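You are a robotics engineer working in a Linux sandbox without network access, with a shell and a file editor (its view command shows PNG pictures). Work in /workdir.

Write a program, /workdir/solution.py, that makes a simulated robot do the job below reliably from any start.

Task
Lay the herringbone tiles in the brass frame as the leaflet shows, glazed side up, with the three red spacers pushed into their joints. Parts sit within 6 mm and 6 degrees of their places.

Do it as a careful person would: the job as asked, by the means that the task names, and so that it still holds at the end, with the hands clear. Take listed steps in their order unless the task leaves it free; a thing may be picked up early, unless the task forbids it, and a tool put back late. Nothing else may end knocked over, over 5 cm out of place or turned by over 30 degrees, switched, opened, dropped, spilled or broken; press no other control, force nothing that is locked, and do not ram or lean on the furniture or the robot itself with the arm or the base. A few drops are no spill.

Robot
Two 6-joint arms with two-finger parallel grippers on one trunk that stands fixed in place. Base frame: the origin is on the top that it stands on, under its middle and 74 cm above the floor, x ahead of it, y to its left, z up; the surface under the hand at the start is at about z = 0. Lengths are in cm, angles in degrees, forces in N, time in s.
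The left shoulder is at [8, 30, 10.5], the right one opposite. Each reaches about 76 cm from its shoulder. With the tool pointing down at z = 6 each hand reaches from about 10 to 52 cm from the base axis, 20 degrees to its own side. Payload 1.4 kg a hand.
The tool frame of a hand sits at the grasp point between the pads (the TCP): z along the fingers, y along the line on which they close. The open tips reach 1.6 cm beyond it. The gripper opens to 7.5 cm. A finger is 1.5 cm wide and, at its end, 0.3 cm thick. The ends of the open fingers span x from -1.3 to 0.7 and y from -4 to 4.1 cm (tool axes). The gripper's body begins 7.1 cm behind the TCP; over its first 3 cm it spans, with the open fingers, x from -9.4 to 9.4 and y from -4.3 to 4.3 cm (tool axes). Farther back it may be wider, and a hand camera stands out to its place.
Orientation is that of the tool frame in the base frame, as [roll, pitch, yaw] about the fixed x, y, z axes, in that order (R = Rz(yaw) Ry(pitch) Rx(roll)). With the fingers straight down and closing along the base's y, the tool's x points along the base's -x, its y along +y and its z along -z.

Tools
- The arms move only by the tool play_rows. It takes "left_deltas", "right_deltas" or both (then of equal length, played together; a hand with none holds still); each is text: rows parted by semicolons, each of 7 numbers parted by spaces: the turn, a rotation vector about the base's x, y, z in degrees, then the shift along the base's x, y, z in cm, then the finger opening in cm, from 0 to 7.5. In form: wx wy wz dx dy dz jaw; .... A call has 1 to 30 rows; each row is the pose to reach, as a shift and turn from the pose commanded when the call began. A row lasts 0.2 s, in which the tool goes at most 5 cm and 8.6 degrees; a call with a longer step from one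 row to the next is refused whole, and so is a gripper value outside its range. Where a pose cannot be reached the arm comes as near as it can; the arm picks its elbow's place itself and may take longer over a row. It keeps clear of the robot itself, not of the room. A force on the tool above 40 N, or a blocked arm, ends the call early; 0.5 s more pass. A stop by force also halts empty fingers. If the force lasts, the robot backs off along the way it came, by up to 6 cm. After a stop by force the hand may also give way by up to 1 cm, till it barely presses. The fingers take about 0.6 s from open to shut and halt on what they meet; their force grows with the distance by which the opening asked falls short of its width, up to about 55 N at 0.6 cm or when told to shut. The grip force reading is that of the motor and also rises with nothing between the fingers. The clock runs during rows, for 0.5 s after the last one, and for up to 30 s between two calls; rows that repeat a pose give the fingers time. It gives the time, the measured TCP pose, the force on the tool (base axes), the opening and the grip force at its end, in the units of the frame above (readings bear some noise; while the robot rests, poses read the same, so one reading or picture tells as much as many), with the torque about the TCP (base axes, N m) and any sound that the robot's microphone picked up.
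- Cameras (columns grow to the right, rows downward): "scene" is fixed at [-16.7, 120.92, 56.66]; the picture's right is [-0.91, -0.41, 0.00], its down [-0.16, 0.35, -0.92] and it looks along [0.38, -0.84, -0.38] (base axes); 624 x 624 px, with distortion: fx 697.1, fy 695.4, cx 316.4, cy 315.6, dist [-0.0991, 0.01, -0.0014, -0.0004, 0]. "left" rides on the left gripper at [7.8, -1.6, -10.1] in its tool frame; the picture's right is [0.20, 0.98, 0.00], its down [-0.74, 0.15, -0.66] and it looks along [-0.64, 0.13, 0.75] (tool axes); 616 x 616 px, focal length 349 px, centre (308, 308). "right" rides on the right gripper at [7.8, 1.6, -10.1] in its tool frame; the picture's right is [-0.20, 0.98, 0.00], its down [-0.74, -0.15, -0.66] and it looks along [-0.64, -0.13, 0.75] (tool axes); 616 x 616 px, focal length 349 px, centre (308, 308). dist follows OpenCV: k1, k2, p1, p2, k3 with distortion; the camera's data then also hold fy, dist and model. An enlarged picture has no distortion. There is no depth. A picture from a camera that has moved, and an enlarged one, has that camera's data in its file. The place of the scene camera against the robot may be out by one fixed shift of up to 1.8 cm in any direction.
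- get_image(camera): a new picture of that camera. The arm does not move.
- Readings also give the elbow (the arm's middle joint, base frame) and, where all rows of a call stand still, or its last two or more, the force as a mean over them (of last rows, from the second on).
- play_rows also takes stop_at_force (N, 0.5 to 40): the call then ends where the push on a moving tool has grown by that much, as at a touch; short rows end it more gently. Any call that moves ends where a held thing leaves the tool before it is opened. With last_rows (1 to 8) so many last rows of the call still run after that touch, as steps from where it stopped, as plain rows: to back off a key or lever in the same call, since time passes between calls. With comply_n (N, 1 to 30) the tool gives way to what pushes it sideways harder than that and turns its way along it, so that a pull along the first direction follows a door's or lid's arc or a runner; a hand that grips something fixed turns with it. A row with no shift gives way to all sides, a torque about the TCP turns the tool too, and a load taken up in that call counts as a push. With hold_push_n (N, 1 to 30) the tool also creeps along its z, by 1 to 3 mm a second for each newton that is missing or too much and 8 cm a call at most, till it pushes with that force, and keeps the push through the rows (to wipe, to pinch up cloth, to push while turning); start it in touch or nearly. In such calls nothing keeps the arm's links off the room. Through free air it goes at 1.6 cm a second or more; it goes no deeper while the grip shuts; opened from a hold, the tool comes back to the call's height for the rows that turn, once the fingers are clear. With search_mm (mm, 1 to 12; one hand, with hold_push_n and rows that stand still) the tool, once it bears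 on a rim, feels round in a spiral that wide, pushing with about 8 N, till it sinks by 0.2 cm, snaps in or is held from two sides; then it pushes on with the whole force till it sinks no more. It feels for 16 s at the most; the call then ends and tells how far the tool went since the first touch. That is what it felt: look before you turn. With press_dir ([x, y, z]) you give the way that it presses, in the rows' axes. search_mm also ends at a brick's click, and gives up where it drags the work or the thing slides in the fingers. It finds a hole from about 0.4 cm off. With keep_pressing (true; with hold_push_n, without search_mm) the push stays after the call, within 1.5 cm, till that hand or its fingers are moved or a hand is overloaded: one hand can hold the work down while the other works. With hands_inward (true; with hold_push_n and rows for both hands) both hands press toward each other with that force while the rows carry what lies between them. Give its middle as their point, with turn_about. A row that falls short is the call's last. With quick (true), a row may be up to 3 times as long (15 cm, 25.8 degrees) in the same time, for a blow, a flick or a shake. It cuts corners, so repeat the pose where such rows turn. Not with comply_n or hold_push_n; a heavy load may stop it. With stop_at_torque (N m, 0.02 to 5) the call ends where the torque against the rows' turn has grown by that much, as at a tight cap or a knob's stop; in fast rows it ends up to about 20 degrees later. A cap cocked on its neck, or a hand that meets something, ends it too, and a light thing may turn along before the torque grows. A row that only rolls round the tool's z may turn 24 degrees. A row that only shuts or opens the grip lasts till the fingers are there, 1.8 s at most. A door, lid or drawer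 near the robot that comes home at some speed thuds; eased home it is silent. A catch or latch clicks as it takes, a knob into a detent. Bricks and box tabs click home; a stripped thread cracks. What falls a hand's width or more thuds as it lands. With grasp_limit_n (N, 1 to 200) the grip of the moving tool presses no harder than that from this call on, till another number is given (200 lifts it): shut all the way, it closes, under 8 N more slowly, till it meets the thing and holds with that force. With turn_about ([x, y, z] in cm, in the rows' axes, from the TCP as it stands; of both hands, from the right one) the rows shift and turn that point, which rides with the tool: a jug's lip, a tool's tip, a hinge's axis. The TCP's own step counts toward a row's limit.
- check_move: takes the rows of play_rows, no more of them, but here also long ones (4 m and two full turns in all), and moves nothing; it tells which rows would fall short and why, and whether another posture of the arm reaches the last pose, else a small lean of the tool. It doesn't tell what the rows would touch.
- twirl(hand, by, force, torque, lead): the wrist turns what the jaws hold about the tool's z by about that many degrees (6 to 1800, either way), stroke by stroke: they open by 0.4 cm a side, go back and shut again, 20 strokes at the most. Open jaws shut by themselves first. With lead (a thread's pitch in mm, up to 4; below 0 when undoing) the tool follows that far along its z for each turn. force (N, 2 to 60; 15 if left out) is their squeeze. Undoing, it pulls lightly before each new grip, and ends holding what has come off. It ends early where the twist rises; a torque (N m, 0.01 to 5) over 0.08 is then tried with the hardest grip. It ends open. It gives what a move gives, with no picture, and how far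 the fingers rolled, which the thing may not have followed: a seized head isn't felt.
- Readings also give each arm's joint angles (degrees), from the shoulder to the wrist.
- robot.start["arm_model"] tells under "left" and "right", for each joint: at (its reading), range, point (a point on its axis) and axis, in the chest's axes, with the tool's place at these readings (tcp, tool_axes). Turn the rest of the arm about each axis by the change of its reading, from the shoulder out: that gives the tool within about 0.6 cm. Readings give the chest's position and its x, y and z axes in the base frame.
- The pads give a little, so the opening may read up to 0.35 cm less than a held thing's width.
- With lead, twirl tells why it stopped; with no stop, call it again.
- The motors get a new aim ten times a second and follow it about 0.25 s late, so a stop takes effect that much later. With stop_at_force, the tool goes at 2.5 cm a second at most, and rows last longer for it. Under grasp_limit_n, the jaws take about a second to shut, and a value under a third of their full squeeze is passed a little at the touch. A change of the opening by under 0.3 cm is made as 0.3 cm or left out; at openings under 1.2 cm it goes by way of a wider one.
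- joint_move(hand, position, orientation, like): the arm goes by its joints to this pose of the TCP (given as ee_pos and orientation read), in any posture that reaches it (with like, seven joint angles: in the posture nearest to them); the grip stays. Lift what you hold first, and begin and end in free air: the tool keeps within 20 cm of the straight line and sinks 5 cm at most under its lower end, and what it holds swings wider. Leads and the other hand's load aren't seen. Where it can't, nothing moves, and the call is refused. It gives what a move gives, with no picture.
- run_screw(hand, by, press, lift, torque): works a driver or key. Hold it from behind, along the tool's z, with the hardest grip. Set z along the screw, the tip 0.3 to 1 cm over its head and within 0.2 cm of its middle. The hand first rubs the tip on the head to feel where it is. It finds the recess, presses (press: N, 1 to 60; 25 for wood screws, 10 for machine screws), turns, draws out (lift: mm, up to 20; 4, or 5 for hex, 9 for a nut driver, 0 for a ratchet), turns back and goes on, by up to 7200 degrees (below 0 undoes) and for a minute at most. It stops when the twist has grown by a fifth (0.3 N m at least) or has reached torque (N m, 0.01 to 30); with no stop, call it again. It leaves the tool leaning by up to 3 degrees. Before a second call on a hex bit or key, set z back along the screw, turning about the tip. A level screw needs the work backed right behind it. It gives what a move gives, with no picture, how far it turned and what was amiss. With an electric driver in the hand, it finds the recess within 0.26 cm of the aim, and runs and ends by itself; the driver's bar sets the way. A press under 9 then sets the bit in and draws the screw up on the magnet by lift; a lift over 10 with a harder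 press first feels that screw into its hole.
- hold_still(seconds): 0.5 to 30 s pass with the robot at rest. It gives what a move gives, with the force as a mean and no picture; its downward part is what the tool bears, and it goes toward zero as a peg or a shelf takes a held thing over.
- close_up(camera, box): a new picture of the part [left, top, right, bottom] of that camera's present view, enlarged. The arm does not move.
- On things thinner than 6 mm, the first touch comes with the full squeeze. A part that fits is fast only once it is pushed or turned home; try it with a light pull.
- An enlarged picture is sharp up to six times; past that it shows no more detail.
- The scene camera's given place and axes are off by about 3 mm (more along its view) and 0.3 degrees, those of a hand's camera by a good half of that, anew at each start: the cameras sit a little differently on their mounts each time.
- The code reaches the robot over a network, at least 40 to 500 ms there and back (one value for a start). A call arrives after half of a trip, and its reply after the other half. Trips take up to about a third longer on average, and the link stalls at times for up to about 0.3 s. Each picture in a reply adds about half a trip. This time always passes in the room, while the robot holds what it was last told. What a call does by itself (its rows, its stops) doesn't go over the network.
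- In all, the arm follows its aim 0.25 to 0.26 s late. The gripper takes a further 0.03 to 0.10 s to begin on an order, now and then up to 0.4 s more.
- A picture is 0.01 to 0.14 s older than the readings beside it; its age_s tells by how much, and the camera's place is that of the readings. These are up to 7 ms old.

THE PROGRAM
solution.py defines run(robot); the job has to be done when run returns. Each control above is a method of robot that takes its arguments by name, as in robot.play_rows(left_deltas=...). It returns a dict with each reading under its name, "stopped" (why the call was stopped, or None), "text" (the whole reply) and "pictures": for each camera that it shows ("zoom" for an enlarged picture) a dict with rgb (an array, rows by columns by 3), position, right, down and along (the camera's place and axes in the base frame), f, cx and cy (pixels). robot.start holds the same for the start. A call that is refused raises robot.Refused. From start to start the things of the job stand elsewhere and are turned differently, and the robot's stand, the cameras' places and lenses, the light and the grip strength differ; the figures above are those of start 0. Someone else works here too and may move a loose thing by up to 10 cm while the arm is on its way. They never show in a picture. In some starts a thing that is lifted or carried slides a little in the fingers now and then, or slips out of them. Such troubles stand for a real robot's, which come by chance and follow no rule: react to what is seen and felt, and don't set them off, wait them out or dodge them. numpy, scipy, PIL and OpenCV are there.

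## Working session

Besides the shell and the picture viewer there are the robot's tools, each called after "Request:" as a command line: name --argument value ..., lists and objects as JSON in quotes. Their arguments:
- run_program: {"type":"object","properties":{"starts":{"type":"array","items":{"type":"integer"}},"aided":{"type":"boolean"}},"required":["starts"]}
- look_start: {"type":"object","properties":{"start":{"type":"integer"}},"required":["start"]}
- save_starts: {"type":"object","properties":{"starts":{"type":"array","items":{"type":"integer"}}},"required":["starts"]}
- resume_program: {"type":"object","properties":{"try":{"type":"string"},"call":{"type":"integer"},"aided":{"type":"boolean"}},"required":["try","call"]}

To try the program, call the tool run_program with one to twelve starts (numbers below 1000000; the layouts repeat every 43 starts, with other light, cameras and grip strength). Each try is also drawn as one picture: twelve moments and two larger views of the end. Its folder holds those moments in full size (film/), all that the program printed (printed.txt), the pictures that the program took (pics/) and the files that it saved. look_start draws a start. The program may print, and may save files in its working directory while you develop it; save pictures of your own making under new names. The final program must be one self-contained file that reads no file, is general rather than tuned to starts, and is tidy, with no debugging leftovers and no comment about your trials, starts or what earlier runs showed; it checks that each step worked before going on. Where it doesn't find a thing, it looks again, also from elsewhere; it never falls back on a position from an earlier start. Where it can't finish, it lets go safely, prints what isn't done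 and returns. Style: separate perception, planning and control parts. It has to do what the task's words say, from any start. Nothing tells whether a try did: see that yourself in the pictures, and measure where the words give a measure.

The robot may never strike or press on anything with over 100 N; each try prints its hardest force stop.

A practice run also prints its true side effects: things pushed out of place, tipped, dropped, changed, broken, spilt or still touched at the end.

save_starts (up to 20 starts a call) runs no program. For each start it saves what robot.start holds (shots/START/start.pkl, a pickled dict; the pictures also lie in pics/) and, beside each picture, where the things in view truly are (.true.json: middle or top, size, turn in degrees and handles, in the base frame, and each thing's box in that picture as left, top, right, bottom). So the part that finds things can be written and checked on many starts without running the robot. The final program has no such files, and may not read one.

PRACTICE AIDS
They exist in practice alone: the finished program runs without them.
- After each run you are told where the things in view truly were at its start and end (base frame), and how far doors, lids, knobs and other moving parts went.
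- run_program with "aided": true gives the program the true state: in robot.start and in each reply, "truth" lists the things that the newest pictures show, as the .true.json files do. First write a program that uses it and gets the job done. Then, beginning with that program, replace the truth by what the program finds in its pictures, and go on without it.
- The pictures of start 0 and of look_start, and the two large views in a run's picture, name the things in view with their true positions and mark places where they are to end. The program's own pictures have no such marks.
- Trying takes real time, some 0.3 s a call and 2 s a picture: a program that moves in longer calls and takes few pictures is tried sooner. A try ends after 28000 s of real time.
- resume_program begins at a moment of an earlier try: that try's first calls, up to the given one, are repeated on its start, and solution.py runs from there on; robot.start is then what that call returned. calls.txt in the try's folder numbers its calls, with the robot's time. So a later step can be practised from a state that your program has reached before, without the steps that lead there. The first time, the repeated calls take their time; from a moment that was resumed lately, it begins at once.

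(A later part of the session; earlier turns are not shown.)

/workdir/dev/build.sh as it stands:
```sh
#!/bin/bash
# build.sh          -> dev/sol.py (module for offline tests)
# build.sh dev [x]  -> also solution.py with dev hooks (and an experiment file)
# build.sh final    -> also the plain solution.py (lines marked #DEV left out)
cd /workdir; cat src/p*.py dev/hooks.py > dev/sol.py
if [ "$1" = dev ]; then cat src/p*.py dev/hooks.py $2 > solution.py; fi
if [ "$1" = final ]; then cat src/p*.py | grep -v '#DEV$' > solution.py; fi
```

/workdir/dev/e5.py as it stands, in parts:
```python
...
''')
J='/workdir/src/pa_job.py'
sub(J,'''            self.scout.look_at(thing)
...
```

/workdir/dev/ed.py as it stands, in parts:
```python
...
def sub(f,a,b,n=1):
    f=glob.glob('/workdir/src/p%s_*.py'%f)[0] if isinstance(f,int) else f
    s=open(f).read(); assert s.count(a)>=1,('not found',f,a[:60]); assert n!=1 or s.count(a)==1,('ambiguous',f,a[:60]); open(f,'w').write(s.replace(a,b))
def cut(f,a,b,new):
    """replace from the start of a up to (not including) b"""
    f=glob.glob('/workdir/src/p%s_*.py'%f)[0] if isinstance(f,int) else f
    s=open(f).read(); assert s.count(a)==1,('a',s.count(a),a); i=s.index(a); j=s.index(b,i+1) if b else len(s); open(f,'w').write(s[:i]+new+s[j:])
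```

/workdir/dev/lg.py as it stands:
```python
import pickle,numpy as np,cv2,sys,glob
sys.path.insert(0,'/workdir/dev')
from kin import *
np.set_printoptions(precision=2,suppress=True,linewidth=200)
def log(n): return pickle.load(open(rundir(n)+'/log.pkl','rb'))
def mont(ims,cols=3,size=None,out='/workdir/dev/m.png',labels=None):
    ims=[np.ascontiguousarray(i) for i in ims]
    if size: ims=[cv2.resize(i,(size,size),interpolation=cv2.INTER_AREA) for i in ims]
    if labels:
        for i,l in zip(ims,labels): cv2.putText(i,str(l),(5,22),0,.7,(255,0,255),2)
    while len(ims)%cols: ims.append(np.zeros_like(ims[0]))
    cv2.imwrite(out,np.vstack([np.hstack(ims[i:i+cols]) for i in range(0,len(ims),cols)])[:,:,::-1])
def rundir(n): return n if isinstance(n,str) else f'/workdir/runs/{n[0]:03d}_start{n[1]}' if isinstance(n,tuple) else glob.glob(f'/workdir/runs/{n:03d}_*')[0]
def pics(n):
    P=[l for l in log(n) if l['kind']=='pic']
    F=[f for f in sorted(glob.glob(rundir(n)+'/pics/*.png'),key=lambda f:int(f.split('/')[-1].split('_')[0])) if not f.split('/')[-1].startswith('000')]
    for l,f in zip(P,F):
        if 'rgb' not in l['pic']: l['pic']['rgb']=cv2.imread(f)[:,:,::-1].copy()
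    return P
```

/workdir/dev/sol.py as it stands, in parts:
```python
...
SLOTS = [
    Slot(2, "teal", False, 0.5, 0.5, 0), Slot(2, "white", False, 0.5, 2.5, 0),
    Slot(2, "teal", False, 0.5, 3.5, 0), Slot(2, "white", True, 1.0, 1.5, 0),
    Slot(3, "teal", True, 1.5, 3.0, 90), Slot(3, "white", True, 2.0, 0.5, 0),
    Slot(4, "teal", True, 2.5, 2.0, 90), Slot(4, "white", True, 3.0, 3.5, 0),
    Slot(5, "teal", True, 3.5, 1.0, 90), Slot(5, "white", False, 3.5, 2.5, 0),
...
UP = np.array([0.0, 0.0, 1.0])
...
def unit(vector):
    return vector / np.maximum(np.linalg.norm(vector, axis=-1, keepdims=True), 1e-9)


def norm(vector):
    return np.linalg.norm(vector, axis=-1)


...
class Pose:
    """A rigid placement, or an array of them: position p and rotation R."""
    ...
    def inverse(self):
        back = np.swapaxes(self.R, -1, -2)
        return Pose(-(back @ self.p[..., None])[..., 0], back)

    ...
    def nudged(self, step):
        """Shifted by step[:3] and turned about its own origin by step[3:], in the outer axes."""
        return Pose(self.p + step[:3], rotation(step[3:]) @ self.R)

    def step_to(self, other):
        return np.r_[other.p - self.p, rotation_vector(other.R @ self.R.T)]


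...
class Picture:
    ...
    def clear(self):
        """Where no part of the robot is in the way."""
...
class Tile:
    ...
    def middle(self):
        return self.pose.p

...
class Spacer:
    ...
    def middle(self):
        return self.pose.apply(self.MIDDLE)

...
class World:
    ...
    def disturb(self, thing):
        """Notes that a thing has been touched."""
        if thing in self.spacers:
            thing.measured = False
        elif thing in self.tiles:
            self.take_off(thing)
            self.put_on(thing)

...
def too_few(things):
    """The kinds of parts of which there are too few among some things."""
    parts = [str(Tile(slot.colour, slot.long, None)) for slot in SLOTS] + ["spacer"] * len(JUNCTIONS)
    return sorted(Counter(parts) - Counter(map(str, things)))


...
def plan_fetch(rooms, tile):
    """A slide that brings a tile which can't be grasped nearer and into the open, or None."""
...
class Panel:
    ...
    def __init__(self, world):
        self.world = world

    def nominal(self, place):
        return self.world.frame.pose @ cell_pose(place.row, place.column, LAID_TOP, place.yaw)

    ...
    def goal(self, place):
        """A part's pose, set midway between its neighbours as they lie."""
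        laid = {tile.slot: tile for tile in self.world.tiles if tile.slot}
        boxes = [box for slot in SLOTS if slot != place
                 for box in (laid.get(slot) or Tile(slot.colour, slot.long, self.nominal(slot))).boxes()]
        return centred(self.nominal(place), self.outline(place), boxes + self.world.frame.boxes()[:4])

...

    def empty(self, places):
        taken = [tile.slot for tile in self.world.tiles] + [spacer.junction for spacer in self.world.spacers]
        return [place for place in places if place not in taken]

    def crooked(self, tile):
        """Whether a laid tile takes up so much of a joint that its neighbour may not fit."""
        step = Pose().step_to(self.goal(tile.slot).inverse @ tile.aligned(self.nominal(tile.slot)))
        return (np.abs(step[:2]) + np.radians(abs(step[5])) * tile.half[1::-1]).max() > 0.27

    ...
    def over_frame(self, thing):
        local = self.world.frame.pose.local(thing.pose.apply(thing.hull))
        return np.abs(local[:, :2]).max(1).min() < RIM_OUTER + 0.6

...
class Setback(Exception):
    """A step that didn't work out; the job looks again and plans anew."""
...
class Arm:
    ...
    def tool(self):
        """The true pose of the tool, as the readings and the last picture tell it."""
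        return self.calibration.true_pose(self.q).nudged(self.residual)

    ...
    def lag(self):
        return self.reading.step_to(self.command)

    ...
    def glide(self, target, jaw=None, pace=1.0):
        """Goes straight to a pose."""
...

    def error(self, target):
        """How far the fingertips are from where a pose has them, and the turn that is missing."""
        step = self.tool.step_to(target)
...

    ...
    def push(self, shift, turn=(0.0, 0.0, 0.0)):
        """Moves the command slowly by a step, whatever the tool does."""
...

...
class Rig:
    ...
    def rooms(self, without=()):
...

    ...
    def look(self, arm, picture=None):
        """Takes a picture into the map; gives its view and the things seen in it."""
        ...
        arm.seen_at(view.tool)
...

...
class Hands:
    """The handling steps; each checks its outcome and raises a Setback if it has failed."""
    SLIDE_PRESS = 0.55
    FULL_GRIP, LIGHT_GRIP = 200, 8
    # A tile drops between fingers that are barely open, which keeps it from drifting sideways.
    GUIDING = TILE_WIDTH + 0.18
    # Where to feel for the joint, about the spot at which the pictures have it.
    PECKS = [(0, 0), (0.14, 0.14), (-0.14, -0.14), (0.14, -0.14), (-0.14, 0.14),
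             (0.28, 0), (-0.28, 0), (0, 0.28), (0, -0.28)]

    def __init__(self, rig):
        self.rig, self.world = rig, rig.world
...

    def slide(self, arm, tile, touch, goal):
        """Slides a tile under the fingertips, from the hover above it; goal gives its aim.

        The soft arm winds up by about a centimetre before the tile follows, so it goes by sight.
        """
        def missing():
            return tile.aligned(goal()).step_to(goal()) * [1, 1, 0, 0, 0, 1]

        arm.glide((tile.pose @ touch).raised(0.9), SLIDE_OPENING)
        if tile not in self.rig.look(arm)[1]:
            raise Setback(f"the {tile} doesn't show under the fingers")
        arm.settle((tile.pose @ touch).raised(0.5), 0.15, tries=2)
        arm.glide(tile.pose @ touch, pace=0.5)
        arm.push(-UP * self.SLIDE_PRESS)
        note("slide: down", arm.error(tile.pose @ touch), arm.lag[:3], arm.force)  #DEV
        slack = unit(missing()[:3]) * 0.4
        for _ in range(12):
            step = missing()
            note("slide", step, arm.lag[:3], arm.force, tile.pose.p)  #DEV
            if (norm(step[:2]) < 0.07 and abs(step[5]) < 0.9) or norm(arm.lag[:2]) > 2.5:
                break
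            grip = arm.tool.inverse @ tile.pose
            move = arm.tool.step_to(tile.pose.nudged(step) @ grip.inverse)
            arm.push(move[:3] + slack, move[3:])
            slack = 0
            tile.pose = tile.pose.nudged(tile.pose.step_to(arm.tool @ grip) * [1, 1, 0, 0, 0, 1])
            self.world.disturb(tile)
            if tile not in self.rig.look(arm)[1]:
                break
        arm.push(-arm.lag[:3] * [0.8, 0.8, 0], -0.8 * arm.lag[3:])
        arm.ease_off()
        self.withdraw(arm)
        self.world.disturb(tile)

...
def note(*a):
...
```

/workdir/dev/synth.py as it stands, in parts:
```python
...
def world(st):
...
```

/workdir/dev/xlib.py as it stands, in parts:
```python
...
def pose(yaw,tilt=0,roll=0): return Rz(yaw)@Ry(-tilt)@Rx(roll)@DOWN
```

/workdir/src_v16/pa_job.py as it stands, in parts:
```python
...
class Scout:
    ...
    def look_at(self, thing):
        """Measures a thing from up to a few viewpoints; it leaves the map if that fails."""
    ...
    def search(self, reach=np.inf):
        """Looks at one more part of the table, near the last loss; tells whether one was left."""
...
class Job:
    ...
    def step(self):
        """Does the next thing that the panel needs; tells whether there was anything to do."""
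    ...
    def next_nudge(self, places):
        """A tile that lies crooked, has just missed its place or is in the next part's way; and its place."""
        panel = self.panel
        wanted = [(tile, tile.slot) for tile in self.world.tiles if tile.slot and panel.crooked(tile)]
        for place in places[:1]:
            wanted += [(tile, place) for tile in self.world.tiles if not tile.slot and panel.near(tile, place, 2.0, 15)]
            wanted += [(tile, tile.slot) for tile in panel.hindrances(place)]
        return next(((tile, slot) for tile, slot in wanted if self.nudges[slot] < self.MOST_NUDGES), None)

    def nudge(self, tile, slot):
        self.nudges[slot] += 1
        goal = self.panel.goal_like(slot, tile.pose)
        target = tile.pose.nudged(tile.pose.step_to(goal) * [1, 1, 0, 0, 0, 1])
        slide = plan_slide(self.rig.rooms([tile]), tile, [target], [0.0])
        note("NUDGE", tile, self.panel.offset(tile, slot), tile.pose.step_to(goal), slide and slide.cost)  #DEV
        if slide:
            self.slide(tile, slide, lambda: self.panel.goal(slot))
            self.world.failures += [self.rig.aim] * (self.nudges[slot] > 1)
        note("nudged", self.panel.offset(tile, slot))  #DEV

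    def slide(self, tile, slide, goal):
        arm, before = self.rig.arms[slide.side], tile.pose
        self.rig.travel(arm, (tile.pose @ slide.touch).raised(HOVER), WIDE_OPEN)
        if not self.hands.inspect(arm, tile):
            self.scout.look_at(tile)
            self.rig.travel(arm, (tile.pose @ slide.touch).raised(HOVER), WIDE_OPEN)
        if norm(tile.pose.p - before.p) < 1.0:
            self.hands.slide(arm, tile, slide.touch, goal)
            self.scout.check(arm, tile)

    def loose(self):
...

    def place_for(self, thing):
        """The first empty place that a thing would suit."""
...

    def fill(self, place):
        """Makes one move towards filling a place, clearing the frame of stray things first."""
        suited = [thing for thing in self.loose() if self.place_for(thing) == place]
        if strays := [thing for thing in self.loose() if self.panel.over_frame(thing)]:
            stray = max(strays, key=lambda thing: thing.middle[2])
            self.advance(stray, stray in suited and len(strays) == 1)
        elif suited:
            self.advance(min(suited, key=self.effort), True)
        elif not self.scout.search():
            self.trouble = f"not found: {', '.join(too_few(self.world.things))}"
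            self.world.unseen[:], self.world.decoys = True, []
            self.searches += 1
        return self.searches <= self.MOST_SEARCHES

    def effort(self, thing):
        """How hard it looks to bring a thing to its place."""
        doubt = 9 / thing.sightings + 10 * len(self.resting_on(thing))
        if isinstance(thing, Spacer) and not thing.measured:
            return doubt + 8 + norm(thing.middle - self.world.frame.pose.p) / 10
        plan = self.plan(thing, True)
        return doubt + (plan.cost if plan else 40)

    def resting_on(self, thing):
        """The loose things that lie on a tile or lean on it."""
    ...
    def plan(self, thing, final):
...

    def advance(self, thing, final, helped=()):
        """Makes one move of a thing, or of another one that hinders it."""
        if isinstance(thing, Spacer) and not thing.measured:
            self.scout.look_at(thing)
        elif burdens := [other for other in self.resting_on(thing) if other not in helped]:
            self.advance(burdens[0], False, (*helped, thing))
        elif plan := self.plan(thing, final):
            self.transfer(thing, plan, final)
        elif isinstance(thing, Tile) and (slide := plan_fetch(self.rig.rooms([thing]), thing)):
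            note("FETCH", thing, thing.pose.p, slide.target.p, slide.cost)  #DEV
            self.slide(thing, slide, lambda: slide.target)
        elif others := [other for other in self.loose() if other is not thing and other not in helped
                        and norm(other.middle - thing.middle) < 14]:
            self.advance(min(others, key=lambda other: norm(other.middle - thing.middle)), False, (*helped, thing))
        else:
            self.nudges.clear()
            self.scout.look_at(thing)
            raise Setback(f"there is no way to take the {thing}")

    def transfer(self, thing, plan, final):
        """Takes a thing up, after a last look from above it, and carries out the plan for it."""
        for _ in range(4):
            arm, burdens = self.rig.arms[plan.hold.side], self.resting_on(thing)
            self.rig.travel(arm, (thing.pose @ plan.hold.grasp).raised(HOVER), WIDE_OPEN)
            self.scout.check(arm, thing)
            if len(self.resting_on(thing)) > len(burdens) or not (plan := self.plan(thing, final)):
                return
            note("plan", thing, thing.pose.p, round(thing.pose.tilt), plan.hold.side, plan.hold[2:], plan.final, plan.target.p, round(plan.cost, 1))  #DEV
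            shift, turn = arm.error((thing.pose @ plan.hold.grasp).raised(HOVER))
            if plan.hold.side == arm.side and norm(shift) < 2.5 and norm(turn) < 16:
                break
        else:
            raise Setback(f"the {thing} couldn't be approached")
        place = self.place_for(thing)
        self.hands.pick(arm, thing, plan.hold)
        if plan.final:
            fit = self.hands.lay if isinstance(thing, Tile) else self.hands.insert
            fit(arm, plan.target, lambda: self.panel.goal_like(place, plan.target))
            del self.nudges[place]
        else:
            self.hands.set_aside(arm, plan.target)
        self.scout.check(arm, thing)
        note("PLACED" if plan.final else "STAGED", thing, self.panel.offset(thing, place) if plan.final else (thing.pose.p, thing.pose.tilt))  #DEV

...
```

```bash
cd /workdir/dev; python - <<'E'
from ed import *
J='/workdir/src/pa_job.py'
cut(J,'    def fill(self, place):','    def effort(','''    def fill(self, place):
        """Makes one move towards filling a place, clearing the frame of stray things first."""
        suited = [thing for thing in self.loose() if self.place_for(thing) == place]
        strays = [thing for thing in self.loose() if self.panel.over_frame(thing)]
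        moves = ([(stray, stray in suited and len(strays) == 1)
                  for stray in sorted(strays, key=lambda thing: -thing.middle[2])]
                 or [(thing, True) for thing in sorted(suited, key=self.effort)])
        if not moves and not self.scout.search():
            self.trouble = f"not found: {', '.join(too_few(self.world.things))}"
            self.world.unseen[:], self.world.decoys = True, []
            self.searches += 1
        elif moves and not any(self.advance(*move) for move in moves):
            self.nudges.clear()
            self.panel.put_off[place] += 1
            self.scout.look_at(moves[0][0])
            raise Setback(f"there is no way to take the {moves[0][0]}")
        return self.searches <= self.MOST_SEARCHES

''')
cut(J,'    def advance(self, thing','    def transfer(','''    def advance(self, thing, final, helped=()):
        """Makes one move of a thing, or of another one that hinders it; tells whether there was one."""
        def make_way(others):
            return any(self.advance(other, False, (*helped, thing)) for other in others if other not in helped)

        if isinstance(thing, Spacer) and not thing.measured:
            self.scout.look_at(thing)
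            return True
        if (burdens := self.resting_on(thing)) and (make_way(burdens) or self.fetch(thing)):
            return True
        if plan := self.plan(thing, final):
            self.transfer(thing, plan, final)
            return True
        distances = {other: norm(other.middle - thing.middle) for other in self.loose() if other not in [thing, *burdens]}
        near = [other for other in sorted(distances, key=distances.get) if distances[other] < 14 and len(helped) < 2]
        return self.fetch(thing) or make_way(near)

    def fetch(self, thing):
        """Slides a tile to where it is easier to take; tells whether there was a way to."""
        if slide := isinstance(thing, Tile) and plan_fetch(self.rig.rooms([thing]), thing):
            note("FETCH", thing, thing.pose.p, slide.target.p, slide.cost)  #DEV
            self.slide(thing, slide, lambda: Pose(slide.target.p, thing.pose.R), 0.8)
        return bool(slide)

''')
sub(J,'self.slide(tile, slide, lambda: self.panel.goal(slot))','self.slide(tile, slide, lambda: self.panel.goal(slot), 0.07)')
sub(J,'def slide(self, tile, slide, goal):','def slide(self, tile, slide, goal, tolerance):')
sub(J,'self.hands.slide(arm, tile, slide.touch, goal)','self.hands.slide(arm, tile, slide.touch, goal, tolerance)')
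sub(9,'def slide(self, arm, tile, touch, goal):','def slide(self, arm, tile, touch, goal, tolerance):')
sub(9,'if (norm(step[:2]) < 0.07 and abs(step[5]) < 0.9) or','if (norm(step[:2]) < tolerance and abs(step[5]) < 13 * tolerance) or')
sub(7,'''        self.world = world

    def nominal''','''        self.world = world
        self.put_off = Counter()

    def nominal''')
cut(7,'    def empty(self, places):','    def crooked(','''    def empty(self, places):
        """The empty ones of some places in the leaflet's order, save that those put off come later."""
        taken = [tile.slot for tile in self.world.tiles] + [spacer.junction for spacer in self.world.spacers]
        return sorted((place for place in places if place not in taken),
                      key=lambda place: (isinstance(place, Junction), self.put_off[place] // 3))

''')
E
./build.sh; grep -n "nudge\|NUDGE\|PLACED\|SETBACK" ../runs/017_start0/notes.txt | cut -c1-190 | head -50
```

```text
22:[97 p35] PLACED square teal tile [ 0.15 -0.41  0.01  0.01 -0.12 -0.56]
24:[97 p35] NUDGE square teal tile [ 0.15 -0.41  0.01  0.01 -0.12 -0.56] [-0.15  0.41 -0.01 -0.01  0.12  0.56] 0.0
30:[114 p41] nudged [ 0.07  0.01  0.    0.02 -0.13  0.2 ]
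48:[152 p50] PLACED square white tile [ 0.11 -0.08  0.01  0.04 -0.13  0.19]
62:[182 p57] PLACED square teal tile [ 0.12 -0.04  0.01  0.04 -0.15  0.12]
78:[216 p65] PLACED long white tile [-0.    0.11  0.01  0.04 -0.15  0.46]
98:[255 p75] PLACED long teal tile [-0.1   0.02  0.   -0.18 -0.04  1.43]
116:[299 p84] PLACED long white tile [-0.07 -0.05  0.01  0.06 -0.18  0.71]
132:[334 p92] PLACED long teal tile [-0.05  0.09  0.   -0.2  -0.09 -0.19]
148:[371 p100] PLACED long white tile [ 0.04 -0.06  0.01  0.06 -0.25  0.14]
169:[425 p112] PLACED long teal tile [-0.11  0.15  0.   -0.24 -0.04 -0.23]
185:[463 p120] PLACED square white tile [ 0.02 -0.13  0.    0.02 -0.28  0.69]
202:[505 p132] PLACED spacer [ 0.13 -0.03 -0.03 -0.23 -0.72  0.09]
204:[505 p132] NUDGE long teal tile [ 0.01  0.13  0.03 -0.34  0.11  1.59] [ 0.16  0.04 -0.03  0.1   0.34 -1.01] 0.12496675953946858
218:[540 p147] nudged [-0.08 -0.    0.   -0.28  0.01  1.91]
235:[582 p159] PLACED spacer [-0.17 -0.04  0.   -0.3  -0.04 -0.48]
237:[582 p159] NUDGE long teal tile [-0.03  0.1   0.05 -0.19  0.04  0.14] [ 0.04  0.03 -0.05  0.04  0.19  0.84] 0.45
240:[594 p162] nudged [-0.01  0.14  0.01 -0.29  0.02 -0.15]
242:[594 p162] NUDGE long teal tile [-0.01  0.14  0.01 -0.29  0.02 -0.15] [ 0.06  0.02 -0.01  0.02  0.29  1.07] 0.45
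256:[629 p177] nudged [-0.05  0.17  0.01 -0.29  0.01 -0.31]
258:[629 p177] NUDGE long white tile [-0.02  0.18  0.13 -0.11 -0.36 -1.07] [-0.05 -0.19 -0.13  0.11  0.36  1.  ] 0.45
272:[664 p192] nudged [-0.03 -0.03  0.01  0.01 -0.31 -0.74]
274:[664 p192] NUDGE long teal tile [-0.03  0.21  0.08 -0.31  0.02 -0.56] [ 0.18  0.02 -0.08  0.02  0.31  1.64] 0.7
288:[699 p207] nudged [-0.07  0.14  0.   -0.32 -0.01 -0.07]
290:[699 p207] NUDGE long white tile [ 0.03  0.11  0.12  0.11 -0.18  0.16] [-0.01 -0.16 -0.12 -0.11  0.18  0.08] 0.0
302:[728 p219] nudged [ 0.09 -0.08  0.    0.   -0.33  0.19]
304:[728 p219] NUDGE long teal tile [-0.05  0.17  0.01 -0.36  0.22 -0.16] [ 0.16  0.01 -0.01  0.22  0.37  0.96] 0.7
318:[763 p234] nudged [-0.06  0.2   0.01 -0.3  -0.02  0.09]
320:[763 p234] NUDGE long teal tile [-0.06  0.2   0.01 -0.3  -0.02  0.09] [ 0.18  0.02 -0.01 -0.02  0.3   0.79] 0.9166666666666667
334:[800 p249] nudged [-0.03  0.12  0.   -0.3  -0.01 -0.37]
349:[843 p261] PLACED spacer [-0.15 -0.23 -0.06 -0.22 -0.24  1.06]
351:[843 p261] NUDGE long teal tile [-0.05 -0.14  0.04 -0.15  0.27 -0.72] [-0.14  0.02 -0.04  0.28  0.15  1.72] 0.16191238456407975
365:[878 p276] nudged [-0.05 -0.15  0.01 -0.32 -0.01 -0.5 ]
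```

```bash
cd /workdir/dev; sed -n '204,218p;242,256p;304,318p' ../runs/017_start0/notes.txt | cut -c1-190; grep -n -B12 -A6 "show where" ../runs/017_start2/notes.txt | cut -c1-190
```

```text
[505 p132] NUDGE long teal tile [ 0.01  0.13  0.03 -0.34  0.11  1.59] [ 0.16  0.04 -0.03  0.1   0.34 -1.01] 0.12496675953946858
[512 p134] slide: down [ 0.02  0.04 -0.08] [ 0.1  -0.07 -0.2 ] [ 0.11  0.11 -0.76] [ 2.7 -4.5  4.4]
[512 p134] slide [ 0.15  0.04 -0.    0.    0.   -0.88] [ 0.11  0.11 -0.76] [ 2.7 -4.5  4.4] [32.01  4.66  2.42]
[514 p135] slide [ 0.11  0.03 -0.    0.    0.   -1.05] [ 0.58  0.13 -0.74] [-6.4  3.8  1.5] [32.07  4.64  2.37]
[516 p136] slide [ 0.09  0.13 -0.    0.    0.   -1.15] [ 0.68  0.13 -0.76] [-1.2 -0.9  3.7] [32.11  4.55  2.37]
[518 p137] slide [ 0.1   0.13 -0.   -0.    0.   -0.79] [ 0.72  0.2  -0.73] [-2.   1.   2.1] [32.1   4.54  2.37]
[520 p138] slide [ 0.09  0.12 -0.    0.    0.   -0.97] [ 0.74  0.27 -0.73] [-1.4 -0.2  2. ] [32.12  4.56  2.37]
[522 p139] slide [ 0.09  0.12 -0.    0.    0.   -0.92] [ 0.84  0.35 -0.74] [-2.4 -1.1  3.3] [32.12  4.56  2.37]
[524 p140] slide [ 0.08  0.11 -0.    0.    0.   -0.92] [ 0.85  0.38 -0.74] [-3.2  0.1  2.4] [32.13  4.56  2.37]
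[526 p141] slide [ 0.08  0.1  -0.    0.    0.   -0.84] [ 0.88  0.43 -0.75] [-0.6 -1.8  3. ] [32.14  4.56  2.37]
[528 p142] slide [ 0.09  0.11 -0.    0.    0.   -0.83] [ 0.9   0.46 -0.75] [-0.8 -2.5  4.8] [32.13  4.56  2.37]
[530 p143] slide [ 0.08  0.1  -0.    0.    0.   -0.94] [ 0.95  0.47 -0.75] [ 0.1 -2.7  3.9] [32.13  4.57  2.37]
[532 p144] slide [ 0.07  0.09 -0.    0.    0.   -0.8 ] [ 1.01  0.54 -0.74] [-2.5 -2.   4.8] [32.13  4.58  2.37]
[534 p145] slide [ 0.08  0.12 -0.    0.    0.   -0.81] [ 1.04  0.55 -0.76] [-0.6 -2.2  3.5] [32.13  4.55  2.37]
[540 p147] nudged [-0.08 -0.    0.   -0.28  0.01  1.91]
[594 p162] NUDGE long teal tile [-0.01  0.14  0.01 -0.29  0.02 -0.15] [ 0.06  0.02 -0.01  0.02  0.29  1.07] 0.45
[601 p164] slide: down [ 0.09  0.09 -0.04] [ 0.14 -0.13 -0.25] [ 0.05  0.01 -0.78] [ 0.9 -2.5  5.5]
[601 p164] slide [ 0.08  0.03 -0.    0.    0.    1.21] [ 0.05  0.01 -0.78] [ 0.9 -2.5  5.5] [26.84  9.75  2.4 ]
[603 p165] slide [ 0.09  0.05 -0.    0.    0.    1.07] [ 0.44  0.12 -0.79] [-2.8 -0.4  4.3] [26.82  9.72  2.39]
[605 p166] slide [ 0.1   0.04 -0.    0.    0.    1.17] [ 0.5   0.13 -0.8 ] [-0.7 -0.3  4.2] [26.81  9.71  2.39]
[607 p167] slide [ 0.1   0.04 -0.    0.    0.    1.24] [ 0.57  0.15 -0.76] [-2.3 -0.6  4. ] [26.81  9.71  2.39]
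[609 p168] slide [ 0.11  0.06 -0.    0.    0.    1.23] [ 0.66  0.21 -0.75] [-2.2  0.   4.2] [26.81  9.68  2.39]
[611 p169] slide [ 0.11  0.05 -0.    0.    0.    1.29] [ 0.74  0.26 -0.75] [-1.7  0.8  4. ] [26.81  9.69  2.39]
[613 p170] slide [ 0.12  0.06 -0.    0.    0.    1.25] [ 0.83  0.28 -0.74] [-0.9 -1.2  5. ] [26.8   9.68  2.39]
[615 p171] slide [ 0.12  0.06 -0.    0.    0.    1.2 ] [ 0.89  0.34 -0.78] [-0.9 -2.3  4.7] [26.8   9.67  2.39]
[617 p172] slide [ 0.13  0.07 -0.    0.    0.    1.2 ] [ 0.96  0.39 -0.75] [-3.  -1.8  4.8] [26.8   9.67  2.39]
[619 p173] slide [ 0.15  0.08 -0.    0.    0.    1.28] [ 1.08  0.47 -0.75] [-3.2 -0.7  3.3] [26.79  9.66  2.39]
[621 p174] slide [ 0.16  0.08 -0.    0.    0.    1.31] [ 1.23  0.61 -0.75] [-4.4 -1.3  3.5] [26.77  9.65  2.39]
[623 p175] slide [ 0.16  0.08 -0.    0.    0.    1.28] [ 1.34  0.73 -0.78] [-2.8 -1.7  3.4] [26.78  9.64  2.39]
[629 p177] nudged [-0.05  0.17  0.01 -0.29  0.01 -0.31]
[728 p219] NUDGE long teal tile [-0.05  0.17  0.01 -0.36  0.22 -0.16] [ 0.16  0.01 -0.01  0.22  0.37  0.96] 0.7
[735 p221] slide: down [-0.08  0.13 -0.03] [0.05 0.26 0.16] [-0.03  0.05 -0.69] [ 2.1 -1.1  4. ]
[735 p221] slide [ 0.18 -0.01 -0.    0.    0.    1.07] [-0.03  0.05 -0.69] [ 2.1 -1.1  4. ] [26.78  9.74  2.42]
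[737 p222] slide [ 0.18 -0.   -0.   -0.    0.    1.31] [ 0.42 -0.13 -0.68] [-0.9  0.3  3.5] [26.77  9.74  2.37]
[739 p223] slide [ 0.17  0.01 -0.   -0.    0.    1.19] [ 0.56 -0.13 -0.67] [-2.5  1.5  2.3] [26.77  9.73  2.37]
[741 p224] slide [ 0.18  0.01 -0.   -0.    0.    1.34] [ 0.67 -0.11 -0.67] [-3.4  0.5  3.3] [26.77  9.73  2.37]
[743 p225] slide [ 0.18  0.01 -0.   -0.    0.    1.22] [ 0.83 -0.08 -0.66] [-3.1 -0.6  4.7] [26.77  9.73  2.37]
[745 p226] slide [ 0.16  0.01 -0.   -0.    0.    1.19] [ 0.99 -0.08 -0.67] [-2.7  0.4  2.4] [26.79  9.73  2.37]
[747 p227] slide [ 0.18  0.   -0.   -0.    0.    1.24] [ 1.14 -0.05 -0.69] [-2.3 -1.9  3.4] [26.77  9.74  2.36]
[749 p228] slide [ 0.17  0.01 -0.   -0.    0.    1.15] [ 1.34 -0.01 -0.68] [-4.1 -0.1  3.8] [26.79  9.72  2.36]
[751 p229] slide [ 0.16  0.01 -0.   -0.    0.    1.09] [ 1.5   0.04 -0.7 ] [-3.4  0.4  4.3] [26.8   9.72  2.36]
[753 p230] slide [ 0.15  0.02 -0.   -0.    0.    1.09] [ 1.64  0.1  -0.71] [-4.3 -0.5  2.5] [26.8   9.71  2.36]
[755 p231] slide [ 0.16  0.02 -0.   -0.    0.    0.98] [ 1.76  0.12 -0.73] [-4.7 -1.1  2.4] [26.79  9.7   2.36]
[757 p232] slide [ 0.16  0.02 -0.   -0.    0.    1.07] [ 1.89  0.16 -0.75] [-4.8 -0.5  2.8] [26.79  9.7   2.36]
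[763 p234] nudged [-0.06  0.2   0.01 -0.3  -0.02  0.09]
158-[416 p124] lay: align 3.85 [ 0.07 -0.09  0.1 ] [-0.46  0.19 -0.09] [ 0.15 -0.04  0.21]
159-[420 p125] held True [-0.01  0.05  1.15] [ 24.25   1.03 178.15] residual [-0.03  0.09  0.03  0.09 -0.22  0.11]
160-[420 p125] lay: align 3.85 [-0.03 -0.07  0.  ] [-0.07  0.02 -0.15] [ 0.19 -0.07  0.26]
161-[422 p126] held True [-0.01  0.06  1.15] [ 24.26   1.12 178.11] residual [-0.03  0.05  0.    0.1  -0.19 -0.  ]
162-[422 p126] lay: align 2.65 [-0.12 -0.01 -0.12] [-0.04  0.17  0.03] [ 0.09 -0.05  0.08]
163-[426 p127] held True [-0.01  0.05  1.15] [ 24.25   1.05 178.14] residual [-0.03  0.07  0.01  0.11 -0.13  0.07]
164-[426 p127] lay: align 2.65 [0.04 0.01 0.09] [-0.01 -0.27 -0.31] [ 0.09 -0.06  0.38]
165-[431 p128] PLACED long white tile [ 0.01 -0.02  0.01  0.1  -0.27  0.6 ]
166-[431 p128] STEP 17
167-[431 p128] FETCH long teal tile [27.78 75.32  1.11] [22.28 65.79  1.11] -7.310273513776666
168-[439 p130] slide: down [-0.15 -0.15 -0.12] [-0.51  0.11 -0.34] [-0.09 -0.13 -0.1 ] [1.8 6.6 0.4]
169-[439 p130] slide [-5.47 -9.34 -0.   -0.   -0.   -0.14] [-0.09 -0.13 -0.1 ] [1.8 6.6 0.4] [27.74 75.13  1.12]
170:[444 p132] SETBACK the long teal tile doesn't show where it was
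171-[444 p132] STEP 18
172-[444 p132] FETCH long teal tile [27.61 74.88  1.26] [22.11 65.35  1.26] -6.5922511352590565
173-[451 p134] slide: down [-0.06 -0.13 -0.03] [-0.11  0.15  0.09] [-0.14 -0.07 -0.7 ] [2.2 4.5 5.2]
174-[451 p134] slide [-5.35 -9.31 -0.    0.    0.    0.49] [-0.14 -0.07 -0.7 ] [2.2 4.5 5.2] [27.46 74.66  1.36]
175:[456 p136] SETBACK the long teal tile doesn't show where it was
176-[458 p136] STEP 19
177-[460 p137] plan long teal tile [26.16 71.78  1.11] 0 left 0.0 6.4 0.62 True [27.95 29.6   3.24] 0.6
178-[464 p137] pick: down [ 0.03  0.04 -0.02] [-0.11 -0.11 -0.06] [-0.7  0.   0.2]
179-[465 p137] pick: shut [-0.    0.03 -0.04] [-0.11 -0.11  0.14] 4.72
180-[469 p138] held True [0.09 0.06 1.07] [  1.74  -0.46 179.67] residual [-0.    0.16  0.02 -0.32  0.07  0.08]
181-[471 p139] held True [-0.03  0.07  1.11] [  2.85  -0.54 179.63] residual [-0.07  0.19  0.   -0.26  0.06  0.01]
```

```bash
cd /workdir/dev; python - <<'E'
from ed import *
J='/workdir/src/pa_job.py'
cut(9,'        arm.glide(tile.pose @ touch, pace=0.5)\n        arm.push(-UP * self.SLIDE_PRESS)','        arm.push(-arm.lag[:3] * [0.8','''        arm.glide(tile.pose @ touch, pace=0.5)
        for _ in range(3):
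            if arm.lag[2] > 0.2 - self.SLIDE_PRESS:
                arm.push(UP * max(-self.SLIDE_PRESS - arm.lag[2], -0.55))
        note("slide: down", arm.error(tile.pose @ touch), arm.lag[:3], arm.force)  #DEV
        slack = unit(missing()[:3]) * 0.4
        for _ in range(12):
            step, grip = missing(), arm.tool.inverse @ tile.pose
            note("slide", step, arm.lag[:3], arm.force, tile.pose.p, grip.inverse.p - touch.p)  #DEV
            arrived = norm(step[:2]) < tolerance and abs(step[5]) < 13 * tolerance
            if arrived or norm(arm.lag[:2]) > 2.5 or norm(grip.inverse.p - touch.p) > 1.3:
                break
            move = arm.tool.step_to(tile.pose.nudged(step * min(self.SLIDE_STEP / norm(step[:2]), 1)) @ grip.inverse)
            arm.push(move[:3] + slack + UP * np.clip(-self.SLIDE_PRESS - arm.lag[2], -0.4, 0.2), move[3:])
            slack = 0
            tile.pose = tile.pose.nudged(tile.pose.step_to(arm.tool @ grip) * [1, 1, 0, 0, 0, 1])
            self.world.disturb(tile)
            if tile not in self.rig.look(arm)[1]:
                break
''')
sub(9,'    SLIDE_PRESS = 0.55\n','    # In a slide the command lies this far under the fingertips, and moves this far between looks.\n    SLIDE_PRESS, SLIDE_STEP = 0.75, 2.0\n')
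sub(J,'''        wanted = [(tile, tile.slot) for tile in self.world.tiles if tile.slot and panel.crooked(tile)]
''','''        wanted = [(tile, tile.slot) for tile in self.world.tiles
                  if tile.slot and panel.empty(SLOTS) and panel.crooked(tile)]
''')
E
./build.sh dev
```

```text
(no output)
```

Request:
run_program --starts '[1,7,9,10,12,14,15,16,20,36,42,24]' --aided true

```text
start 1: the simulator could not run this start; take another

start 7: the simulator could not run this start; take another

start 9: the program ran to its end; ended at 1712 s after 981 calls; force stops 0; side effects: none; picture: runs/018_start9/film.png
truly, at the start (base frame, cm): long teal tile middle [62.1, 43.4, 0.6], turned -173.0 degrees; long teal tile middle [41.7, 53.4, 0.6], turned -34.0 degrees; long teal tile middle [12.2, 51.0, 0.6], turned -50.0 degrees; square teal tile middle [39.2, 36.2, 0.6], turned 54.0 degrees; square teal tile middle [31.0, 38.6, 0.6], turned -61.0 degrees; long white tile middle [48.8, -14.1, 0.6], turned 95.0 degrees; long white tile middle [38.7, -5.4, 0.6], turned 36.0 degrees; square white tile middle [38.5, -23.5, 0.6], turned 69.0 degrees; square white tile middle [27.6, -5.1, 0.6], turned -10.0 degrees; red tile spacer middle [54.7, 36.6, 1.4], turned 176.0 degrees; red tile spacer middle [28.9, 61.7, 1.2], turned 123.0 degrees; red tile spacer middle [41.3, 10.8, 2.7], turned 113.0 degrees; leaflet middle [64.5, -0.2, 13.3], turned -92.0 degrees; thinset carton middle [67.0, 61.0, 7.0], turned -82.0 degrees
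truly, at the end (base frame, cm): long teal tile middle [27.4, 20.0, 1.8], turned 90.0 degrees; long teal tile middle [32.5, 15.1, 1.8], turned -89.0 degrees; long teal tile middle [37.5, 9.9, 1.8], turned 90.0 degrees; square teal tile middle [42.7, 7.4, 1.8], turned 0.0 degrees; square teal tile middle [42.8, 22.8, 1.8], turned -88.0 degrees; long white tile middle [29.9, 7.4, 1.8], turned 0.0 degrees; long white tile middle [35.1, 22.7, 1.8], turned 0.0 degrees; long white tile middle [40.1, 17.6, 1.8], turned 180.0 degrees; square white tile middle [27.4, 12.6, 1.8], turned 91.0 degrees; square white tile middle [42.7, 12.6, 1.8], turned -90.0 degrees; red tile spacer middle [35.0, 15.0, 3.0], turned -89.0 degrees; red tile spacer middle [30.1, 10.0, 3.0], turned 0.0 degrees; red tile spacer middle [40.3, 20.2, 3.0], turned 0.0 degrees
Done: the ten tiles are laid and the three spacers are in their joints.
calls 981 pictures 303 cpu 156 setbacks 7 nudges 7

start 10: the program ran to its end; ended at 9109 s after 6839 calls; force stops 0; side effects: none; picture: runs/018_start10/film.png
truly, at the start (base frame, cm): long teal tile middle [21.8, 40.5, 0.6], turned 9.0 degrees; long teal tile middle [35.8, 32.4, 0.6], turned 175.0 degrees; long teal tile middle [42.3, 57.6, 0.6], turned -50.0 degrees; square teal tile middle [12.2, 13.5, 0.6], turned -95.0 degrees; square teal tile middle [63.6, 42.6, 0.6], turned -8.0 degrees; long white tile middle [31.0, -5.1, 0.6], turned 81.0 degrees; long white tile middle [21.4, -16.5, 0.6], turned -3.0 degrees; long white tile middle [41.8, -2.4, 0.6], turned -3.0 degrees; square white tile middle [10.1, 1.3, 0.6], turned 85.0 degrees; square white tile middle [31.5, -22.8, 0.6], turned 15.0 degrees; red tile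 spacer middle [38.4, 15.2, 2.7], turned -27.0 degrees; red tile spacer middle [37.4, 55.9, 1.4], turned 111.0 degrees; red tile spacer middle [34.3, 38.9, 1.2], turned 145.0 degrees; toe kick clip middle [5.1, 100.0, 1.2], turned -90.0 degrees
truly, at the end (base frame, cm): long teal tile middle [32.5, 15.1, 1.8], turned -90.0 degrees; long teal tile middle [27.5, 19.9, 1.8], turned -90.0 degrees; square teal tile middle [42.8, 22.5, 1.8], turned -90.0 degrees; long white tile middle [40.2, 17.5, 1.8], turned 179.0 degrees; long white tile middle [30.0, 7.5, 1.8], turned 0.0 degrees; long white tile middle [35.1, 22.6, 1.8], turned 0.0 degrees; square white tile middle [27.5, 12.5, 1.8], turned 90.0 degrees; square white tile middle [42.6, 12.5, 1.8], turned 90.0 degrees; red tile spacer middle [40.2, 20.0, 3.0], turned 0.0 degrees; red tile spacer middle [35.1, 15.0, 3.0], turned -90.0 degrees; red tile spacer middle [13.0, 4.3, 1.4], turned -65.0 degrees
Not done: the spacer at row 3, column 3. Last trouble: the spacer doesn't show where it was.
calls 6839 pictures 1786 cpu 1146 setbacks 8 nudges 0

start 12: the simulator could not run this start; take another

start 14: the simulator could not run this start; take another

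start 15: the simulator could not run this start; take another

start 16: the program ran to its end; ended at 1709 s after 1160 calls; force stops 0; side effects: none; picture: runs/018_start16/film.png
truly, at the start (base frame, cm): long teal tile middle [14.5, -6.9, 0.6], turned -122.0 degrees; long teal tile middle [60.8, 12.6, 0.6], turned 67.0 degrees; square teal tile middle [34.8, 6.7, 0.6], turned -32.0 degrees; square teal tile middle [35.4, 22.1, 0.6], turned -91.0 degrees; long white tile middle [36.3, -34.6, 0.6], turned 168.0 degrees; long white tile middle [20.1, -39.8, 0.6], turned 161.0 degrees; long white tile middle [14.9, -52.2, 0.6], turned -127.0 degrees; square white tile middle [43.9, -43.7, 0.6], turned 174.0 degrees; square white tile middle [30.6, -48.8, 0.6], turned 9.0 degrees; red tile spacer middle [34.2, 5.3, 2.5], turned -133.0 degrees; red tile spacer middle [40.6, -15.3, 2.7], turned -113.0 degrees; red tile spacer middle [42.7, 9.9, 1.4], turned -25.0 degrees; leaflet middle [62.0, -31.5, 13.3], turned -93.0 degrees; thinset carton middle [67.0, 31.0, 7.0], turned -82.0 degrees
truly, at the end (base frame, cm): long teal tile middle [37.5, -20.2, 1.8], turned -90.0 degrees; long teal tile middle [32.4, -14.8, 1.8], turned 90.0 degrees; long teal tile middle [27.5, -9.9, 1.8], turned 90.0 degrees; square teal tile middle [42.6, -22.6, 1.8], turned -90.0 degrees; square teal tile middle [42.8, -7.3, 1.8], turned -90.0 degrees; long white tile middle [40.2, -12.5, 1.8], turned -179.0 degrees; long white tile middle [29.9, -22.6, 1.8], turned -180.0 degrees; long white tile middle [35.2, -7.4, 1.8], turned 0.0 degrees; square white tile middle [27.3, -17.3, 1.8], turned 180.0 degrees; square white tile middle [42.6, -17.4, 1.8],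 turned 89.0 degrees; red tile spacer middle [40.3, -9.9, 3.0], turned 2.0 degrees; red tile spacer middle [35.0, -15.1, 3.0], turned -91.0 degrees; red tile spacer middle [29.8, -19.8, 3.0], turned -1.0 degrees
Done: the ten tiles are laid and the three spacers are in their joints.
calls 1160 pictures 364 cpu 169 setbacks 3 nudges 4

start 20: the simulator could not run this start; take another

start 36: the program did not end by itself; ended at 61 s after 42 calls; force stops 0; side effects: none; picture: runs/018_start36/film.png
truly, at the start (base frame, cm): long teal tile middle [51.1, 65.2, 0.6], turned 80.0 degrees; long teal tile middle [29.0, 63.5, 0.6], turned 60.0 degrees; long teal tile middle [15.2, 38.9, 0.6], turned 11.0 degrees; square teal tile middle [34.2, 41.0, 0.6], turned -9.0 degrees; square teal tile middle [62.0, 52.2, 0.6], turned -4.0 degrees; long white tile middle [24.9, 2.6, 0.6], turned -1.0 degrees; long white tile middle [11.8, 13.2, 0.6], turned 169.0 degrees; square white tile middle [40.0, -10.2, 0.6], turned -136.0 degrees; red tile spacer middle [21.6, 63.3, 1.2], turned -78.0 degrees; red tile spacer middle [26.2, 52.1, 1.2], turned 77.0 degrees; red tile spacer middle [56.5, 63.7, 1.2], turned 119.0 degrees
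truly, at the end (base frame, cm): long teal tile middle [51.1, 65.2, 0.6], turned 80.0 degrees; long teal tile middle [29.0, 63.5, 0.6], turned 60.0 degrees; long teal tile middle [15.2, 38.9, 0.6], turned 11.0 degrees; square teal tile middle [34.2, 41.0, 0.6], turned -9.0 degrees; square teal tile middle [62.0, 52.2, 0.6], turned -4.0 degrees; long white tile middle [24.9, 2.6, 0.6], turned -1.0 degrees; long white tile middle [11.8, 13.2, 0.6], turned 169.0 degrees; long white tile middle [15.0, -6.4, 0.6], turned -172.0 degrees; square white tile middle [39.7, 6.9, 0.6], turned 130.0 degrees; square white tile middle [40.0, -10.2, 0.6], turned -136.0 degrees; red tile spacer middle [21.6, 63.3, 1.2], turned -78.0 degrees; red tile spacer middle [26.2, 52.1, 1.2], turned 77.0 degrees; red tile spacer middle [56.5, 63.7, 1.2], turned 119.0 degrees

start 42: the simulator could not run this start; take another

start 24: the simulator could not run this start; take another
```

```bash
cd /workdir; ls runs | grep 018; for d in runs/018_*; do echo $d $(ls $d | tr '\n' ' '); done; cat runs/018_start36/printed.txt | tail -5; tail -3 runs/018_start36/calls.txt | cut -c1-200; free -m; df -h /workdir | tail -1; du -sh runs; dmesg 2>/dev/null | tail -5; cat /sys/fs/cgroup/memory.events 2>/dev/null; cat /sys/fs/cgroup/memory.max /sys/fs/cgroup/memory.peak 2>/dev/null
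```

```text
018_start1
018_start10
018_start12
018_start14
018_start15
018_start16
018_start20
018_start24
018_start36
018_start42
018_start7
018_start9
runs/018_start1 pics printed.txt solution.py
runs/018_start10 calls.txt film film.png log.pkl notes.txt pics printed.txt snaps.pkl solution.py
runs/018_start12 pics printed.txt solution.py
runs/018_start14 pics printed.txt solution.py
runs/018_start15 pics printed.txt solution.py
runs/018_start16 calls.txt film film.png log.pkl notes.txt pics printed.txt snaps.pkl solution.py
runs/018_start20 pics printed.txt solution.py
runs/018_start24 pics printed.txt solution.py
runs/018_start36 calls.txt film film.png pics printed.txt solution.py
runs/018_start42 pics printed.txt solution.py
runs/018_start7 pics printed.txt solution.py
runs/018_start9 calls.txt film film.png log.pkl notes.txt pics printed.txt snaps.pkl solution.py
40 57.9 s get_image
41 60.3 s play_rows
42 60.5 s get_image
               total        used        free      shared  buff/cache   available
Mem:            3984         297        3767          13          86        3686
Swap:              0           0           0
/dev/vda        252G  5.4G   76G   7% /
3.5G	runs
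```

```bash
cd /workdir/dev; OMP_NUM_THREADS=1 python score.py 18
```

```text
/workdir/runs/018_start1 no log
/workdir/runs/018_start7 no log
018_start9 t=1711 calls 981 pics 303 nudges 7 staged 2 fetch 1 search 52 pecks 6
    OK   tiles 10 (max 0.21 cm 2.0 deg) spacers 3 (max 0.22 cm 1.0 deg tilt 0 z [3. 3. 3.])
      [783 p218] the square white tile doesn't show under the fingers
      [796 p223] the square white tile doesn't show under the fingers
      [809 p228] the square white tile doesn't show under the fingers
      [816 p230] the square white tile doesn't show under the fingers
      [833 p235] the square white tile doesn't show under the fingers
      [838 p237] the square white tile doesn't show under the fingers
      [856 p248] the square white tile doesn't show where it was
018_start10 t=9108 calls 6839 pics 1786 nudges 0 staged 272 fetch 4 search 1 pecks 2
    FAIL tiles 10 (max 0.25 cm 2.0 deg) spacers 2 (max 7.28 cm 0.0 deg tilt 0 z [3. 3. 3.])
      [158 p48] no clear way for the left arm
      [159 p48] no clear way for the left arm
      [161 p49] there is no way to take the square teal tile
      [210 p64] the fingers met something on their way down to the square teal tile
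      [222 p65] the fingers met something on their way down to the square teal tile
      [435 p112] the right arm stopped (stopped in row 6 (right hand): the held thing left the tool; the commanded pose is now the measured one)
      [627 p156] the fingers didn't close on the spacer
      [631 p157] the spacer doesn't show where it was
/workdir/runs/018_start12 no log
/workdir/runs/018_start14 no log
/workdir/runs/018_start15 no log
018_start16 t=1709 calls 1160 pics 364 nudges 4 staged 3 fetch 22 search 4 pecks 5
    OK   tiles 10 (max 0.25 cm 1.0 deg) spacers 3 (max 0.32 cm 2.0 deg tilt 0 z [3. 3. 3.])
      [44 p21] the spacer doesn't show where it was
      [1125 p341] the long teal tile doesn't show where it was
      [1144 p353] the square white tile doesn't show where it was
/workdir/runs/018_start20 no log
/workdir/runs/018_start24 no log
/workdir/runs/018_start36 no log
/workdir/runs/018_start42 no log
```

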